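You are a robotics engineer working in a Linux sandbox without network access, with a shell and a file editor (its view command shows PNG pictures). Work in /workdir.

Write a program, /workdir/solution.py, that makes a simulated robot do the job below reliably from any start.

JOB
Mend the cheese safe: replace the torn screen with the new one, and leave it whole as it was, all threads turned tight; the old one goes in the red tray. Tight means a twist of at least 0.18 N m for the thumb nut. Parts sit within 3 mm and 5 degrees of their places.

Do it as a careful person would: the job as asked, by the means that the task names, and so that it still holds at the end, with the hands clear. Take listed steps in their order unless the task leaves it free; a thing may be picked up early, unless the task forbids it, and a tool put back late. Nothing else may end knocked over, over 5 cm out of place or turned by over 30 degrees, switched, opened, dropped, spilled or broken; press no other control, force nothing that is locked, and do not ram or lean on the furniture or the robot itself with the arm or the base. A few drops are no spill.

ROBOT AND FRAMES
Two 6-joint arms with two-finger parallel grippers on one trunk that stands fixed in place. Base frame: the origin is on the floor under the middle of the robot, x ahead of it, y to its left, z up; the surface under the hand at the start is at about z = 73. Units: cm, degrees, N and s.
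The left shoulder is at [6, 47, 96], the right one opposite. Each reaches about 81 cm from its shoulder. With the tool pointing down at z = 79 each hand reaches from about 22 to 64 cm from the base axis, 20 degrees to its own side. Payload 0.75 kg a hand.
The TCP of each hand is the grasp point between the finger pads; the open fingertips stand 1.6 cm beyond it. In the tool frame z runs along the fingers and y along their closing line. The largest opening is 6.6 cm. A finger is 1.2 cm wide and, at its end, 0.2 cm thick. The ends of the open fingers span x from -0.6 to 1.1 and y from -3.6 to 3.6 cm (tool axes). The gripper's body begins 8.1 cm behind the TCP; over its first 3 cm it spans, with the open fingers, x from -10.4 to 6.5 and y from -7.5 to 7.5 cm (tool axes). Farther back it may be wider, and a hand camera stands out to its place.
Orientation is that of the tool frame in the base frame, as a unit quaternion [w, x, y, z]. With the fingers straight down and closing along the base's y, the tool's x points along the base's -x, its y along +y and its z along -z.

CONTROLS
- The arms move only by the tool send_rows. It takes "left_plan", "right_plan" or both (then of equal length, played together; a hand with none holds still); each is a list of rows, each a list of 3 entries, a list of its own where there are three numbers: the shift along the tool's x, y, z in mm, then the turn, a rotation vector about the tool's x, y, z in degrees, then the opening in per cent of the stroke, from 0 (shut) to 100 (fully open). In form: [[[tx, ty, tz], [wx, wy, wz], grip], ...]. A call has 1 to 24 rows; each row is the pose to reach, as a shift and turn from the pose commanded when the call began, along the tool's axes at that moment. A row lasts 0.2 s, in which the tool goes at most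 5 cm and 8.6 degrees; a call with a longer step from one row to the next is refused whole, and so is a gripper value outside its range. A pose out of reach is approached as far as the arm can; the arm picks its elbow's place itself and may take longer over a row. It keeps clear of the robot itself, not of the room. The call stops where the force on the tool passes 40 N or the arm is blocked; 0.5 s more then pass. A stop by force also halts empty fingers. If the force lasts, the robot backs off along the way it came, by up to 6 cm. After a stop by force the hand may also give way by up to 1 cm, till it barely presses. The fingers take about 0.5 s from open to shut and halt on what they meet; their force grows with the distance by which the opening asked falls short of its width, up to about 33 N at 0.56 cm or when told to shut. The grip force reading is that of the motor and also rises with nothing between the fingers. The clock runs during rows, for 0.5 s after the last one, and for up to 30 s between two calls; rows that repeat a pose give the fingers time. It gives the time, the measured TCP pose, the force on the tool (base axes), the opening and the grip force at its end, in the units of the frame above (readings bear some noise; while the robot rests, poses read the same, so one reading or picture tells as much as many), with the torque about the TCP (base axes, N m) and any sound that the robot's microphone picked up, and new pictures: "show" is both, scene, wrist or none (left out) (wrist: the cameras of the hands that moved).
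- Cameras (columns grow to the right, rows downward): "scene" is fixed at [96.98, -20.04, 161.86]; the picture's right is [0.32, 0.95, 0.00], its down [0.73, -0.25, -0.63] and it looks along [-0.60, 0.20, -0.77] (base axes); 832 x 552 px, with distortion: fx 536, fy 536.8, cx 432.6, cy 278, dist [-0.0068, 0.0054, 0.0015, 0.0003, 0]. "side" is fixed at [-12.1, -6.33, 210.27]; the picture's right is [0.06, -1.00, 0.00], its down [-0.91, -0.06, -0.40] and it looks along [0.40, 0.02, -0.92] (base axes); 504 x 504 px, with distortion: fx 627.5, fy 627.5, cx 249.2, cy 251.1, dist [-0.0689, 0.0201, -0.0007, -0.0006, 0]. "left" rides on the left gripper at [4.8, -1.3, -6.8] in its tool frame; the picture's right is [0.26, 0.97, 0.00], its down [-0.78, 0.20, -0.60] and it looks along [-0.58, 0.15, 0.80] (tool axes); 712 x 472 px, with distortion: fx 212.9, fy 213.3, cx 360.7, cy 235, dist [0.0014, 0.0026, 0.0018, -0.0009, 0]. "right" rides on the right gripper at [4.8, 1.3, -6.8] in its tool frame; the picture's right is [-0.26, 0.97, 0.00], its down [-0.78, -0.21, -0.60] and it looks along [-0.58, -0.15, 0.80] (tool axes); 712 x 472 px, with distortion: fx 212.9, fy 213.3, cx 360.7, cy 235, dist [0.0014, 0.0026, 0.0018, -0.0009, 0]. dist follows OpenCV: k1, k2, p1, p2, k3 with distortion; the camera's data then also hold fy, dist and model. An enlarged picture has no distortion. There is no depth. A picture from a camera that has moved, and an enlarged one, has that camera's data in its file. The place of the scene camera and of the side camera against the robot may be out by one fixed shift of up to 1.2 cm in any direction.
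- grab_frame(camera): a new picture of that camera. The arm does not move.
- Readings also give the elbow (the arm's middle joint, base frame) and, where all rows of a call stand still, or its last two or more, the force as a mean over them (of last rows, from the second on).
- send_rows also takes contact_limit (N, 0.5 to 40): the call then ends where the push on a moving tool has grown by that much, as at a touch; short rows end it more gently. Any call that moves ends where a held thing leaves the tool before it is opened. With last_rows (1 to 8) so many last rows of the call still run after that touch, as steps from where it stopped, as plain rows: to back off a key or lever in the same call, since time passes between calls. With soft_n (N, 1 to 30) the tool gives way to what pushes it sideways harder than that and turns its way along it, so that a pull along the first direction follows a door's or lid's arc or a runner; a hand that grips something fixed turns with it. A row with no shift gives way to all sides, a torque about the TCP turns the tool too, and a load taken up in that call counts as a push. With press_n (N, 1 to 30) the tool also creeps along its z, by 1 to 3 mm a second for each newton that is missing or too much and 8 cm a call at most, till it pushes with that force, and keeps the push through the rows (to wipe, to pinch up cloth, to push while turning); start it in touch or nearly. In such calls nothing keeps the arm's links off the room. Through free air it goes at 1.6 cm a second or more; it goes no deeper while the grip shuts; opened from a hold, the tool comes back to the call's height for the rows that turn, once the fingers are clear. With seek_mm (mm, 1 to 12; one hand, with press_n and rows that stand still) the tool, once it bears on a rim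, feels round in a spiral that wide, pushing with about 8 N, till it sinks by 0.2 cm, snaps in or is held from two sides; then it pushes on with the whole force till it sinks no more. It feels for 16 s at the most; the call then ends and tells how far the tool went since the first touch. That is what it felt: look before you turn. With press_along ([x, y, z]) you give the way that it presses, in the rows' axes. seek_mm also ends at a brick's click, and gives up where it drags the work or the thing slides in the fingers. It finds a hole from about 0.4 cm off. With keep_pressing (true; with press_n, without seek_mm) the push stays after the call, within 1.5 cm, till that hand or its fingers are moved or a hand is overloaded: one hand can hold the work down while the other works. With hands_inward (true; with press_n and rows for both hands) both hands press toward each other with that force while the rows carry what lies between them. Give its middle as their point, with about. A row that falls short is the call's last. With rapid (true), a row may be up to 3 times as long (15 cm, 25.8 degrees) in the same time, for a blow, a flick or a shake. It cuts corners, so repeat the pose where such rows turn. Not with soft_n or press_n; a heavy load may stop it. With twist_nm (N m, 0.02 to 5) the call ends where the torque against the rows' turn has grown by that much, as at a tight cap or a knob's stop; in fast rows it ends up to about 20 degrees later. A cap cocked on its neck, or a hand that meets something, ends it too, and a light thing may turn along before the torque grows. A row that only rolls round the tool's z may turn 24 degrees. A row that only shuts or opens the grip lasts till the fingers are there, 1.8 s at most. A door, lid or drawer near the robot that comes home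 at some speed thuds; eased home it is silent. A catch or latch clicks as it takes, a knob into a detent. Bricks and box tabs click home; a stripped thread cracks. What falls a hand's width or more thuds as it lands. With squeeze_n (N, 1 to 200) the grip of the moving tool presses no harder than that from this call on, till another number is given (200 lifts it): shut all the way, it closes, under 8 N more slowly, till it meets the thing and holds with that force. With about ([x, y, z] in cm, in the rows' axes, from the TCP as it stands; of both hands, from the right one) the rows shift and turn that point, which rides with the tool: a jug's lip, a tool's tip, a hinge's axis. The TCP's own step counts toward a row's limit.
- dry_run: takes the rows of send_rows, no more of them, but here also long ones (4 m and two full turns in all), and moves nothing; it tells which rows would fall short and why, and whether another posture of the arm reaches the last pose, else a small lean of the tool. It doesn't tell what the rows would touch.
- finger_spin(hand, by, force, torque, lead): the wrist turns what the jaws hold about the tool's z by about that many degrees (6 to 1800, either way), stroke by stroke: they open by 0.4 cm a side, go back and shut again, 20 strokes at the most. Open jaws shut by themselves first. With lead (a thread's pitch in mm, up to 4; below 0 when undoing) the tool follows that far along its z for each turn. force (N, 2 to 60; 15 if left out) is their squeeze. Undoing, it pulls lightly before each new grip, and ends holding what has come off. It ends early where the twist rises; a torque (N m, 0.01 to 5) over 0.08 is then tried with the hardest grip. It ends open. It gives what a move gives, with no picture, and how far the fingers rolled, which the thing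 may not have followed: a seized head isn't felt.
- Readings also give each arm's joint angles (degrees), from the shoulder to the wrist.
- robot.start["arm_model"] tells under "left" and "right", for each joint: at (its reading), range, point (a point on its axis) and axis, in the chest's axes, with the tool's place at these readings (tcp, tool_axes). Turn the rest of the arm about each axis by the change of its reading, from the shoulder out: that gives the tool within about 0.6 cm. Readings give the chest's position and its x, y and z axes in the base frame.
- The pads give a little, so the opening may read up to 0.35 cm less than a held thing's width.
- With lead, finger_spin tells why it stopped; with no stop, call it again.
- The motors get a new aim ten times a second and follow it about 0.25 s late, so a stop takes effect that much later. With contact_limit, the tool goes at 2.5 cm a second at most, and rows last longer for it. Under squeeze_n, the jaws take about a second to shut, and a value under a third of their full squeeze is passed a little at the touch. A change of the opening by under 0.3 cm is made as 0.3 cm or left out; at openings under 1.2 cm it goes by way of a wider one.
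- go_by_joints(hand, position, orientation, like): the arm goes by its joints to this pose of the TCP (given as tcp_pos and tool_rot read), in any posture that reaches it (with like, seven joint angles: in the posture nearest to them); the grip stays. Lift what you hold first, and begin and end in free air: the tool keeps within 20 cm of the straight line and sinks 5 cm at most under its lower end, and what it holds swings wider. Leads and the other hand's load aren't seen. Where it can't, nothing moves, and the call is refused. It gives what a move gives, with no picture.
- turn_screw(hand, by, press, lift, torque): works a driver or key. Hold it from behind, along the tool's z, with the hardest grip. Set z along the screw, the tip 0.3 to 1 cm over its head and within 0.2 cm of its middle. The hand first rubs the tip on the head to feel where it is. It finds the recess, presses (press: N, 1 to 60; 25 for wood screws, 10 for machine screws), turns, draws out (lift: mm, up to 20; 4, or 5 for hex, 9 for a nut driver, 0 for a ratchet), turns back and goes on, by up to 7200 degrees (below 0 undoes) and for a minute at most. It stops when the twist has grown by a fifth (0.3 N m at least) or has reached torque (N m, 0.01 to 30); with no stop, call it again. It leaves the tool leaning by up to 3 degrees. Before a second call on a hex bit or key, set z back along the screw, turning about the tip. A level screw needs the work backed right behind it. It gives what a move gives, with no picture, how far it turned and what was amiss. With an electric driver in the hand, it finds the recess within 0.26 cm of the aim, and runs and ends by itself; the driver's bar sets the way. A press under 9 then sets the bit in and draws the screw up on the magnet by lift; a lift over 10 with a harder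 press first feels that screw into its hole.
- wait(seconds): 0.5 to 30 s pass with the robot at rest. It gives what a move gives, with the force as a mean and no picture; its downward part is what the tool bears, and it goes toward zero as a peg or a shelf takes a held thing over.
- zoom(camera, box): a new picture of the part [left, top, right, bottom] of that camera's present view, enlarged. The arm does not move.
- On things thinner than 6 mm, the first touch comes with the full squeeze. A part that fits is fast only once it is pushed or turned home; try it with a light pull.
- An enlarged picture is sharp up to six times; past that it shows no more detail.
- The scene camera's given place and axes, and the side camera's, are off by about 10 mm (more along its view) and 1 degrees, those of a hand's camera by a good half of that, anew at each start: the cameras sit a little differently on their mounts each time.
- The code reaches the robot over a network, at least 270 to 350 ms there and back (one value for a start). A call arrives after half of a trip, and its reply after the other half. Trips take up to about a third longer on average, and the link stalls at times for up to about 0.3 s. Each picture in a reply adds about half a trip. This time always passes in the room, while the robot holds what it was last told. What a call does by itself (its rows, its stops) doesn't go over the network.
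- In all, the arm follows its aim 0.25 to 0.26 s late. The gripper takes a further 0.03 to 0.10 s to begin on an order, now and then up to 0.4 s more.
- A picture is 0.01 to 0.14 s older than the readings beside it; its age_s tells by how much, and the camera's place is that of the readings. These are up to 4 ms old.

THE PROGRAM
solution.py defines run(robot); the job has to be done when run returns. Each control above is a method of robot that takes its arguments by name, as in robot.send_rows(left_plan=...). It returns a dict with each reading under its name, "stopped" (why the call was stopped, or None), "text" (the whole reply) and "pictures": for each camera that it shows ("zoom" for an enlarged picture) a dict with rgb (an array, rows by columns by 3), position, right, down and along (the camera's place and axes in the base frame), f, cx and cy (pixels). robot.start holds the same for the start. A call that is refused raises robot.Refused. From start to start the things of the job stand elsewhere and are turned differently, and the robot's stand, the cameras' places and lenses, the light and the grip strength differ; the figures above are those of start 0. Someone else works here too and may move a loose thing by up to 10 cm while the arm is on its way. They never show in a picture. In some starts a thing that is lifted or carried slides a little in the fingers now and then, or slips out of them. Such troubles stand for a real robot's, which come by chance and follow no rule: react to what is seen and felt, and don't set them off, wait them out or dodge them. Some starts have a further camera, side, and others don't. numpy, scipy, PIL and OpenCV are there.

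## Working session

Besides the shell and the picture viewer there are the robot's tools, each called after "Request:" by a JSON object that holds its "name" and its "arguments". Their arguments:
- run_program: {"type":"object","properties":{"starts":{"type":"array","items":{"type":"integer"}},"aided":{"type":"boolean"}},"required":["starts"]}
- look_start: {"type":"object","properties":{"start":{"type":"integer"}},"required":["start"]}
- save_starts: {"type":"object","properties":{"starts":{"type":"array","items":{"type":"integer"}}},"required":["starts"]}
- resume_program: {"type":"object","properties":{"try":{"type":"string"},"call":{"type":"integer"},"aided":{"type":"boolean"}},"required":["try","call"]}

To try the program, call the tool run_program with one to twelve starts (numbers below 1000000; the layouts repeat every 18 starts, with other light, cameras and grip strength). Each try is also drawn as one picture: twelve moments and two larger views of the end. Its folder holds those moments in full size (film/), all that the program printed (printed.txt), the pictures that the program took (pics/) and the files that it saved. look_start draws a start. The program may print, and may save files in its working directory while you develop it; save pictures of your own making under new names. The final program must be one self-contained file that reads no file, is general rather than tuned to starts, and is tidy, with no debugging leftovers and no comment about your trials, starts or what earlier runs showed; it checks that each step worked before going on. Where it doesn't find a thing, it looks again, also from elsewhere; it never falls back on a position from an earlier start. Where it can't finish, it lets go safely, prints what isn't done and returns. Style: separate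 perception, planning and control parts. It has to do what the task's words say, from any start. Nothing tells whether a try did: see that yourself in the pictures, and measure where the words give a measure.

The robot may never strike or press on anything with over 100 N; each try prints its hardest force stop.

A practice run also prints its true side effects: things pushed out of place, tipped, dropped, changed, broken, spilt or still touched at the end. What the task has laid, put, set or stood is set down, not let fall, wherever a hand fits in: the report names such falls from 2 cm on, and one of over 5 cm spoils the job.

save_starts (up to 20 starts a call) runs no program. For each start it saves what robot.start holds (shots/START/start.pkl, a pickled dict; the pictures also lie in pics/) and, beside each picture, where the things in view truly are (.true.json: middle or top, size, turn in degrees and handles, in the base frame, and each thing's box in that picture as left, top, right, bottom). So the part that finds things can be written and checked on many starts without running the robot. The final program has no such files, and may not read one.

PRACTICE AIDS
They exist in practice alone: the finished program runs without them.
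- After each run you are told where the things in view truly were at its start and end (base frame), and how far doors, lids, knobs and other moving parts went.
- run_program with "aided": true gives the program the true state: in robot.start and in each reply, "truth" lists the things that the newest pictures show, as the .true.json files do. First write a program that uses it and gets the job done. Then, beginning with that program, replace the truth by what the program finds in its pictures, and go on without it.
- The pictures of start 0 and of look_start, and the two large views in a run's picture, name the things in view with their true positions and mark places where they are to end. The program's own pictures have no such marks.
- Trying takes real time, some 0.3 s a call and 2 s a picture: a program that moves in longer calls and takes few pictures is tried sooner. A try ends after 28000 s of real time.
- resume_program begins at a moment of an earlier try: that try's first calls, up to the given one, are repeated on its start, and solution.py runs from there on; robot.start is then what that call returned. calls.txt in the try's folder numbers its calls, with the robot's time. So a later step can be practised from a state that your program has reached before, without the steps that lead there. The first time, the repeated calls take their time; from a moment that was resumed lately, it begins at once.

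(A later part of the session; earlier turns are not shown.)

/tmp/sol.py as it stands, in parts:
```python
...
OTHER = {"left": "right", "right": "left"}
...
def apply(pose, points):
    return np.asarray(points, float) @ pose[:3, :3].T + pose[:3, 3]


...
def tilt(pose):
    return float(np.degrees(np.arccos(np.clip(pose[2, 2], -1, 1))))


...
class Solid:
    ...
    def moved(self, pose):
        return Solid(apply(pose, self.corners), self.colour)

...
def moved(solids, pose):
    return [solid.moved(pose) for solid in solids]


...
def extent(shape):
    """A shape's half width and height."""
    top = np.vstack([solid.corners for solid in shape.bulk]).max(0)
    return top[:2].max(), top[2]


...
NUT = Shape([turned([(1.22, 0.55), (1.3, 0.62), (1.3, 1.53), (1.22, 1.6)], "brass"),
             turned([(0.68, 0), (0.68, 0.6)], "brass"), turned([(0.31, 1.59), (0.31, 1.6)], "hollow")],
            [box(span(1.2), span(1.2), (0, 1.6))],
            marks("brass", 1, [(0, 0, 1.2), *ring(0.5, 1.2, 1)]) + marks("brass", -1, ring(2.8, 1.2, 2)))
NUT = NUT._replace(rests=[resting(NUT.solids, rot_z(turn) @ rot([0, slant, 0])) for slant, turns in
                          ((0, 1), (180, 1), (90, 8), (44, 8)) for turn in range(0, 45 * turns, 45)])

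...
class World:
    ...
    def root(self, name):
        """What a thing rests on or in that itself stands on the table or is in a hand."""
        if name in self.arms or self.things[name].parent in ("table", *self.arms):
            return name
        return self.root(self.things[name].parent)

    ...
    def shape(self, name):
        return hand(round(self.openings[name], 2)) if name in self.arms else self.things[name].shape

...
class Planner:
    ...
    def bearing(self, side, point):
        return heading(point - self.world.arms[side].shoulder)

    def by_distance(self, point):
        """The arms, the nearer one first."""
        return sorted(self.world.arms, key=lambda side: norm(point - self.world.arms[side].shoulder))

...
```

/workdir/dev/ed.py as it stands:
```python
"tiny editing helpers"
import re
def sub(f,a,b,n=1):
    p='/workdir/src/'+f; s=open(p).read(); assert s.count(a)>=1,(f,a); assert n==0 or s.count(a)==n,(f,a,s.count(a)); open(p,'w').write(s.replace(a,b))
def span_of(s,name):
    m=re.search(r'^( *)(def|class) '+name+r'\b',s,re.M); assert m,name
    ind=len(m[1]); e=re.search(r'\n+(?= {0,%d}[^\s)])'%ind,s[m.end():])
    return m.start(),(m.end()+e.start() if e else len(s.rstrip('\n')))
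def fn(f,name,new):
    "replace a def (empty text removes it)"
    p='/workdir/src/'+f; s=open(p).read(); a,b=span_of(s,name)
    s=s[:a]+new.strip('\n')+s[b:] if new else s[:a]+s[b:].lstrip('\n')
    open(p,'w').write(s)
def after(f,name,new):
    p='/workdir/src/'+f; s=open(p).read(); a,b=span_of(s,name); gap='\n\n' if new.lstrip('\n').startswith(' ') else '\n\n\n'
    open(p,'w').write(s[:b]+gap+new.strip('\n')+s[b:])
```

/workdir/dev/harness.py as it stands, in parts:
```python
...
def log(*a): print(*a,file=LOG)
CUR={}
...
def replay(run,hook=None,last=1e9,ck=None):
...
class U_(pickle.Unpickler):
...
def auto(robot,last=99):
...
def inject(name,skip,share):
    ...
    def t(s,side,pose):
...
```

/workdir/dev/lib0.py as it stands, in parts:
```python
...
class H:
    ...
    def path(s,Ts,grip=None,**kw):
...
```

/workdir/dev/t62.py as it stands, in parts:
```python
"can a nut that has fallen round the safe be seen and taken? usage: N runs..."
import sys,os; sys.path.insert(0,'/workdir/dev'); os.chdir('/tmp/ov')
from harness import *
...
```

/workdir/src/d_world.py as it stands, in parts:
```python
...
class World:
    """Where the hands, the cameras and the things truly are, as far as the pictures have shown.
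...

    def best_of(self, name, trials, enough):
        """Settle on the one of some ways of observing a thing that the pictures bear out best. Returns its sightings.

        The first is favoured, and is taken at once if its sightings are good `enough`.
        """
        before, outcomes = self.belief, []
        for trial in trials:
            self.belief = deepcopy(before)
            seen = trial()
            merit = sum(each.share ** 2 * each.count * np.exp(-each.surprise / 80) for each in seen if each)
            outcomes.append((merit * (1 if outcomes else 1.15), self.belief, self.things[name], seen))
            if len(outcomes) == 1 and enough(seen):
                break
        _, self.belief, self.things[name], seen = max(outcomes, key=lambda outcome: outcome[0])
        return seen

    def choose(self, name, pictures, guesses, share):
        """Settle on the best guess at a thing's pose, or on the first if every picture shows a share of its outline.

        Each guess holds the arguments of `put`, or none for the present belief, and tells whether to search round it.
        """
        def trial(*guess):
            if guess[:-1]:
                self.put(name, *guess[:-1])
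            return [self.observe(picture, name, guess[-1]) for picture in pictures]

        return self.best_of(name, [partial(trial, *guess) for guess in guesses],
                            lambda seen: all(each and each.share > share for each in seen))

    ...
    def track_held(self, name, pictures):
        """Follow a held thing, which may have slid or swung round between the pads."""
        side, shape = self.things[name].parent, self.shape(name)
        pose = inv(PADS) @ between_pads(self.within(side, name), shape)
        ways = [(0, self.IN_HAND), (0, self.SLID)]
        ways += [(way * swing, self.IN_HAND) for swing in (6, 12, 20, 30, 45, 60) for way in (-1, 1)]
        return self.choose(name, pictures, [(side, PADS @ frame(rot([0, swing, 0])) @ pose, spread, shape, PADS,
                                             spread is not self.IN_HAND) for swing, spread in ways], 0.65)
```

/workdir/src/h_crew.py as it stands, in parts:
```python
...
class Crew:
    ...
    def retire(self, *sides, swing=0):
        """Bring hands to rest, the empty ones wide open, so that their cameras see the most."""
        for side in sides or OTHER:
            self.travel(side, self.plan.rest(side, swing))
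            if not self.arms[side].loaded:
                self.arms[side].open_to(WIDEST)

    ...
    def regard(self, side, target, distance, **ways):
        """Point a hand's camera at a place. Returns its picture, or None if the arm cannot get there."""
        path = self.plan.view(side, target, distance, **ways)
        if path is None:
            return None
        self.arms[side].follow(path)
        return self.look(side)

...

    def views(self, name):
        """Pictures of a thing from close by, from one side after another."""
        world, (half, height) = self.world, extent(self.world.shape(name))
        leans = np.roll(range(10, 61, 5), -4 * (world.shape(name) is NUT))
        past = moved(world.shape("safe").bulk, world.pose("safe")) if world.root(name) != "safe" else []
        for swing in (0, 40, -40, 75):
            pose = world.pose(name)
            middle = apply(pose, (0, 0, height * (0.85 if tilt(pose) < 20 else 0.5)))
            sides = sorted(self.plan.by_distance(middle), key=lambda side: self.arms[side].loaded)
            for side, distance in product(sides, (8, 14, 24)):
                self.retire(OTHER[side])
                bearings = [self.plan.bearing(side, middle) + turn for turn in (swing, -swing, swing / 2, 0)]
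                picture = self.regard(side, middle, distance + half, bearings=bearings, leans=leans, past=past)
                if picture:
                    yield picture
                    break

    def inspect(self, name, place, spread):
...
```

View /tmp/m.png

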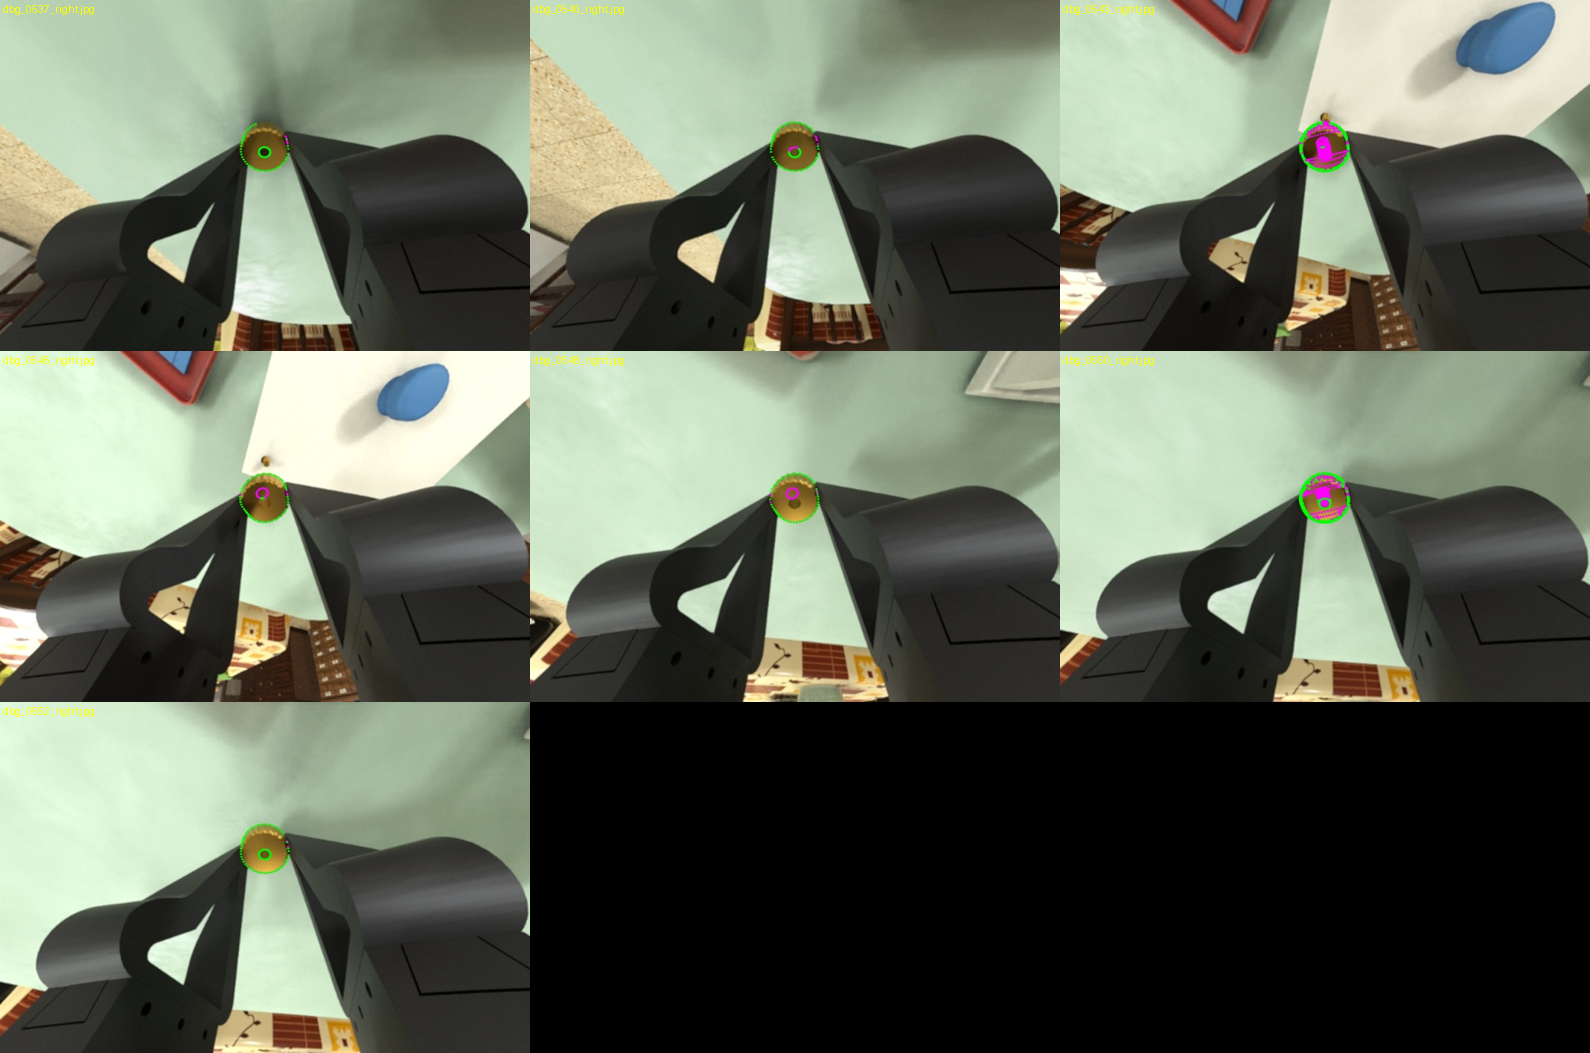

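```bash
cd /workdir && cat > /tmp/e1.py <<'E'
import sys; sys.path.insert(0,'/workdir/dev')
from ed import *
sub('d_world.py','def best_of(self, name, trials, enough):','def best_of(self, name, trials, enough, decline=1.0):')
sub('d_world.py','''        The first is favoured, and is taken at once if its sightings are good `enough`.
''','''        The first is favoured, and is taken at once if its sightings are good `enough`. The worth of the later ones
        falls off by `decline` from one to the next.
''')
sub('d_world.py','''            outcomes.append((merit * (1 if outcomes else 1.15), self.belief, self.things[name], seen))
''','''            worth = decline ** len(outcomes) if outcomes else 1.15
            outcomes.append((merit * worth, self.belief, self.things[name], seen))
''')
sub('d_world.py','def choose(self, name, pictures, guesses, share):','def choose(self, name, pictures, guesses, share, decline=1.0):')
sub('d_world.py','''each.share > share for each in seen))''','''each.share > share for each in seen), decline)''')
sub('d_world.py','''for swing, spread in ways], 0.65)''','''for swing, spread in ways], 0.65, 0.975)''')
E
python /tmp/e1.py; cat > dev/t63.py <<'E'
"held things: which hypothesis wins with and without the decline"
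import sys,os; sys.path.insert(0,'/workdir/dev'); os.chdir('/tmp/ov')
from harness import *
import harness,core; harness.SAVE[0]=False; core.SEEN=lambda *a:None
orig=World.best_of
def best_of(self,name,trials,enough,decline=1.0):
    if decline==1: return orig(self,name,trials,enough)
    M=[]
    def wrap_(t):
        def f():
            seen=t(); M.append((sum(e.share**2*e.count*np.exp(-e.surprise/80) for e in seen if e),[e and round(e.share,2) for e in seen])); return seen
        return f
    r=orig(self,name,[wrap_(t) for t in trials],enough,1.0)
    if len(M)>1:
        m=np.array([a for a,_ in M]); m[0]*=1.15; a=m.argmax(); b=(m*decline**np.arange(len(m))).argmax()
        N[0]+=1
        if a!=b or a>5: print(run[-8:],CUR['robot'].n,name,'old',a,M[a][1],'new',b,M[b][1],'first',M[0][1],flush=True)
    return r
World.best_of=best_of; N=[0]
for run in sys.argv[1:]:
    run=os.path.basename(run); replay(run)
print('searches',N)
E
(timeout 560 python dev/t63.py runs/041_start2{25,18,35,16} > /tmp/a.txt 2>&1 &) ; timeout 560 python dev/t63.py runs/037_start207 runs/036_start196 runs/036_start191 runs/041_start230 > /tmp/b.txt 2>&1; sleep 10; cat /tmp/a.txt /tmp/b.txt | cut -c1-200
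```

```text
start225 543 first nut old 12 [np.float64(0.67)] new 0 [np.float64(0.63)] first [np.float64(0.63)]
start225 550 first nut old 13 [np.float64(0.97)] new 13 [np.float64(0.97)] first [np.float64(0.64)]
searches [59]
start230 381 new screen old 3 [np.float64(0.79), np.float64(0.77)] new 1 [np.float64(0.77), np.float64(0.77)] first [np.float64(0.66), None]
```

```bash
cd /workdir && grep -H "^== 9" runs/041_start*/log.txt | awk '{print $1,$(NF-3),$(NF-2)}' | cut -c6- ; cat > solution.py <<'E'
import sys; sys.path.insert(0,'/workdir/dev')
from harness import *
def run(robot):
    share=[.45,.6,.7,.55][int(robot.start['time_s'])%4]; log('share',share)
    inject('second nut',0,share)
    auto(robot,9)
E
```

```text
041_start216/log.txt:== n485 t1036.9
041_start218/log.txt:== n464 t1025.6
041_start223/log.txt:== n459 t1017.1
041_start225/log.txt:== n398 t833.2
041_start230/log.txt:== n461 t1088.5
041_start232/log.txt:== n514 t1080.8
041_start235/log.txt:== n510 t1086.1
041_start240/log.txt:== n454 t1015.0
041_start242/log.txt:== n419 t883.9
041_start245/log.txt:== n390 t837.4
041_start246/log.txt:== n414 t869.9
041_start251/log.txt:== n435 t957.5
```

Request:
{"name": "resume_program", "arguments": {"try": "041_start225", "call": 398, "aided": true}}

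```text
start 225: the program ran to its end; ended at 1218 s after 171 calls; force stops 0; side effects: none; picture: runs/043_start225/film.png
truly, at the start (base frame, cm): cheese safe middle [34.1, -3.8, 81.8], turned -80.0 degrees; new screen middle [49.1, 26.8, 80.4], turned -85.0 degrees; fly screen middle [35.4, -11.1, 81.6], turned 10.0 degrees; fly screen middle [41.3, -2.5, 81.6], turned -80.0 degrees; fly screen middle [32.8, 3.5, 81.6], turned 10.0 degrees; safe roof middle [34.1, -3.8, 90.2], turned -80.0 degrees; thumb nut middle [25.1, 2.5, 90.0], turned -80.0 degrees; thumb nut middle [43.0, -10.0, 90.0], turned -80.0 degrees; scrap tray top [35.6, -29.2, 73.4], turned -100.0 degrees; red tray middle [35.6, -29.2, 74.2], turned -100.0 degrees; screen holder middle [49.1, 26.8, 74.5], turned -85.0 degrees
truly, at the end (base frame, cm): cheese safe middle [33.8, -3.8, 81.8], turned -79.0 degrees; new screen middle [26.6, -5.3, 81.6], turned -79.0 degrees; fly screen middle [35.2, -11.1, 81.6], turned 11.0 degrees; fly screen middle [41.0, -2.4, 81.6], turned -79.0 degrees; fly screen middle [32.4, 3.4, 81.6], turned 11.0 degrees; safe roof middle [33.9, -3.9, 90.2], turned -79.0 degrees; thumb nut middle [24.7, 2.3, 90.0], turned 80.0 degrees; thumb nut middle [48.3, -45.0, 73.8], turned 96.0 degrees; torn screen middle [35.4, -29.5, 73.7], turned 83.0 degrees; scrap tray top [35.7, -28.9, 73.4], turned -99.0 degrees; red tray middle [35.7, -28.9, 74.2], turned -99.0 degrees; screen holder middle [49.2, 26.8, 74.5], turned -85.0 degrees
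```

Request:
{"name": "resume_program", "arguments": {"try": "041_start245", "call": 390, "aided": true}}

```text
start 245: the program ran to its end; ended at 1499 s after 251 calls; force stops 0; side effects: none; picture: runs/044_start245/film.png
truly, at the start (base frame, cm): cheese safe middle [40.9, 3.5, 81.8], turned -114.0 degrees; new screen middle [48.1, 31.0, 80.4], turned -95.0 degrees; fly screen middle [37.8, -3.3, 81.6], turned -24.0 degrees; fly screen middle [47.6, 0.4, 81.6], turned -114.0 degrees; fly screen middle [43.9, 10.2, 81.6], turned -24.0 degrees; safe roof middle [40.9, 3.5, 90.2], turned -114.0 degrees; thumb nut middle [37.0, 13.7, 90.0], turned -114.0 degrees; thumb nut middle [44.7, -6.8, 90.0], turned -114.0 degrees; torn screen middle [34.1, 6.5, 81.6], turned -114.0 degrees; scrap tray top [40.4, -23.4, 73.4], turned -89.0 degrees; screen holder middle [48.1, 31.0, 74.5], turned -95.0 degrees; red tray middle [40.4, -23.4, 74.2], turned -89.0 degrees
truly, at the end (base frame, cm): cheese safe middle [40.8, 3.7, 81.8], turned -117.0 degrees; new screen middle [34.2, 7.1, 81.6], turned -117.0 degrees; fly screen middle [37.5, -2.9, 81.6], turned -27.0 degrees; fly screen middle [47.4, 0.4, 81.6], turned -117.0 degrees; fly screen middle [44.1, 10.3, 81.6], turned -27.0 degrees; safe roof middle [40.9, 3.7, 90.2], turned -117.0 degrees; thumb nut middle [37.4, 14.2, 90.0], turned -106.0 degrees; thumb nut middle [58.2, -29.1, 73.8], turned 100.0 degrees; torn screen middle [40.9, -23.4, 73.7], turned 0.0 degrees; scrap tray top [40.6, -23.4, 73.4], turned -90.0 degrees; screen holder middle [48.2, 31.2, 74.5], turned -94.0 degrees; red tray middle [40.6, -23.4, 74.2], turned -90.0 degrees
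```

Request:
{"name": "resume_program", "arguments": {"try": "041_start242", "call": 419, "aided": true}}

```text
start 242: the program ran to its end; ended at 1377 s after 210 calls; force stops 0; side effects: none; picture: runs/045_start242/film.png
truly, at the start (base frame, cm): cheese safe middle [40.0, -1.0, 81.8], turned -115.0 degrees; new screen middle [46.1, 29.5, 80.4], turned -110.0 degrees; fly screen middle [36.8, -7.7, 81.6], turned -25.0 degrees; fly screen middle [46.6, -4.2, 81.6], turned -115.0 degrees; fly screen middle [43.1, 5.6, 81.6], turned -25.0 degrees; safe roof middle [40.0, -1.0, 90.2], turned -115.0 degrees; thumb nut middle [36.3, 9.3, 90.0], turned -115.0 degrees; thumb nut middle [43.6, -11.4, 90.0], turned -115.0 degrees; torn screen middle [33.3, 2.1, 81.6], turned -115.0 degrees; scrap tray top [36.9, -25.9, 73.4], turned -108.0 degrees; red tray middle [36.9, -25.9, 74.2], turned -108.0 degrees; screen holder middle [46.1, 29.5, 74.5], turned -110.0 degrees
truly, at the end (base frame, cm): cheese safe middle [39.9, -0.9, 81.8], turned -116.0 degrees; new screen middle [33.2, 2.4, 81.6], turned -116.0 degrees; fly screen middle [36.6, -7.6, 81.6], turned -26.0 degrees; fly screen middle [46.5, -4.2, 81.6], turned -116.0 degrees; fly screen middle [43.1, 5.7, 81.6], turned -26.0 degrees; safe roof middle [39.9, -0.9, 90.2], turned -116.0 degrees; thumb nut middle [36.3, 9.4, 90.0], turned -9.0 degrees; thumb nut middle [47.8, -43.4, 73.8], turned 69.0 degrees; torn screen middle [36.7, -25.9, 73.7], turned 72.0 degrees; scrap tray top [36.9, -25.8, 73.4], turned -108.0 degrees; screen holder middle [46.0, 29.5, 74.5], turned -110.0 degrees; red tray middle [36.9, -25.8, 74.2], turned -108.0 degrees
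```

Request:
{"name": "resume_program", "arguments": {"try": "041_start216", "call": 485, "aided": true}}

```text
start 216: the program ran to its end; ended at 1444 s after 186 calls; force stops 0; side effects: none; picture: runs/046_start216/film.png
truly, at the start (base frame, cm): cheese safe middle [45.0, 12.9, 81.8], turned -84.0 degrees; new screen middle [61.1, 23.0, 80.4], turned -96.0 degrees; fly screen middle [45.7, 5.5, 81.6], turned 6.0 degrees; fly screen middle [52.3, 13.6, 81.6], turned -84.0 degrees; fly screen middle [44.2, 20.2, 81.6], turned 6.0 degrees; safe roof middle [45.0, 12.9, 90.2], turned -84.0 degrees; thumb nut middle [36.4, 19.7, 90.0], turned -84.0 degrees; thumb nut middle [53.5, 6.0, 90.0], turned -84.0 degrees; torn screen middle [37.6, 12.1, 81.6], turned -84.0 degrees; scrap tray top [55.4, -27.1, 73.4], turned 88.0 degrees; red tray middle [55.4, -27.1, 74.2], turned 88.0 degrees
truly, at the end (base frame, cm): cheese safe middle [45.6, 13.2, 81.8], turned -86.0 degrees; new screen middle [38.2, 12.7, 81.6], turned -87.0 degrees; fly screen middle [46.1, 5.8, 81.6], turned 4.0 degrees; fly screen middle [45.2, 20.6, 81.6], turned 4.0 degrees; safe roof middle [45.7, 13.2, 90.2], turned -86.0 degrees; thumb nut middle [37.4, 20.5, 90.0], turned 74.0 degrees; thumb nut middle [64.4, 48.7, 73.8], turned 87.0 degrees; torn screen middle [56.3, -27.0, 73.7], turned -2.0 degrees; scrap tray top [55.7, -27.1, 73.4], turned 88.0 degrees; screen holder middle [61.1, 23.0, 74.5], turned -96.0 degrees
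```

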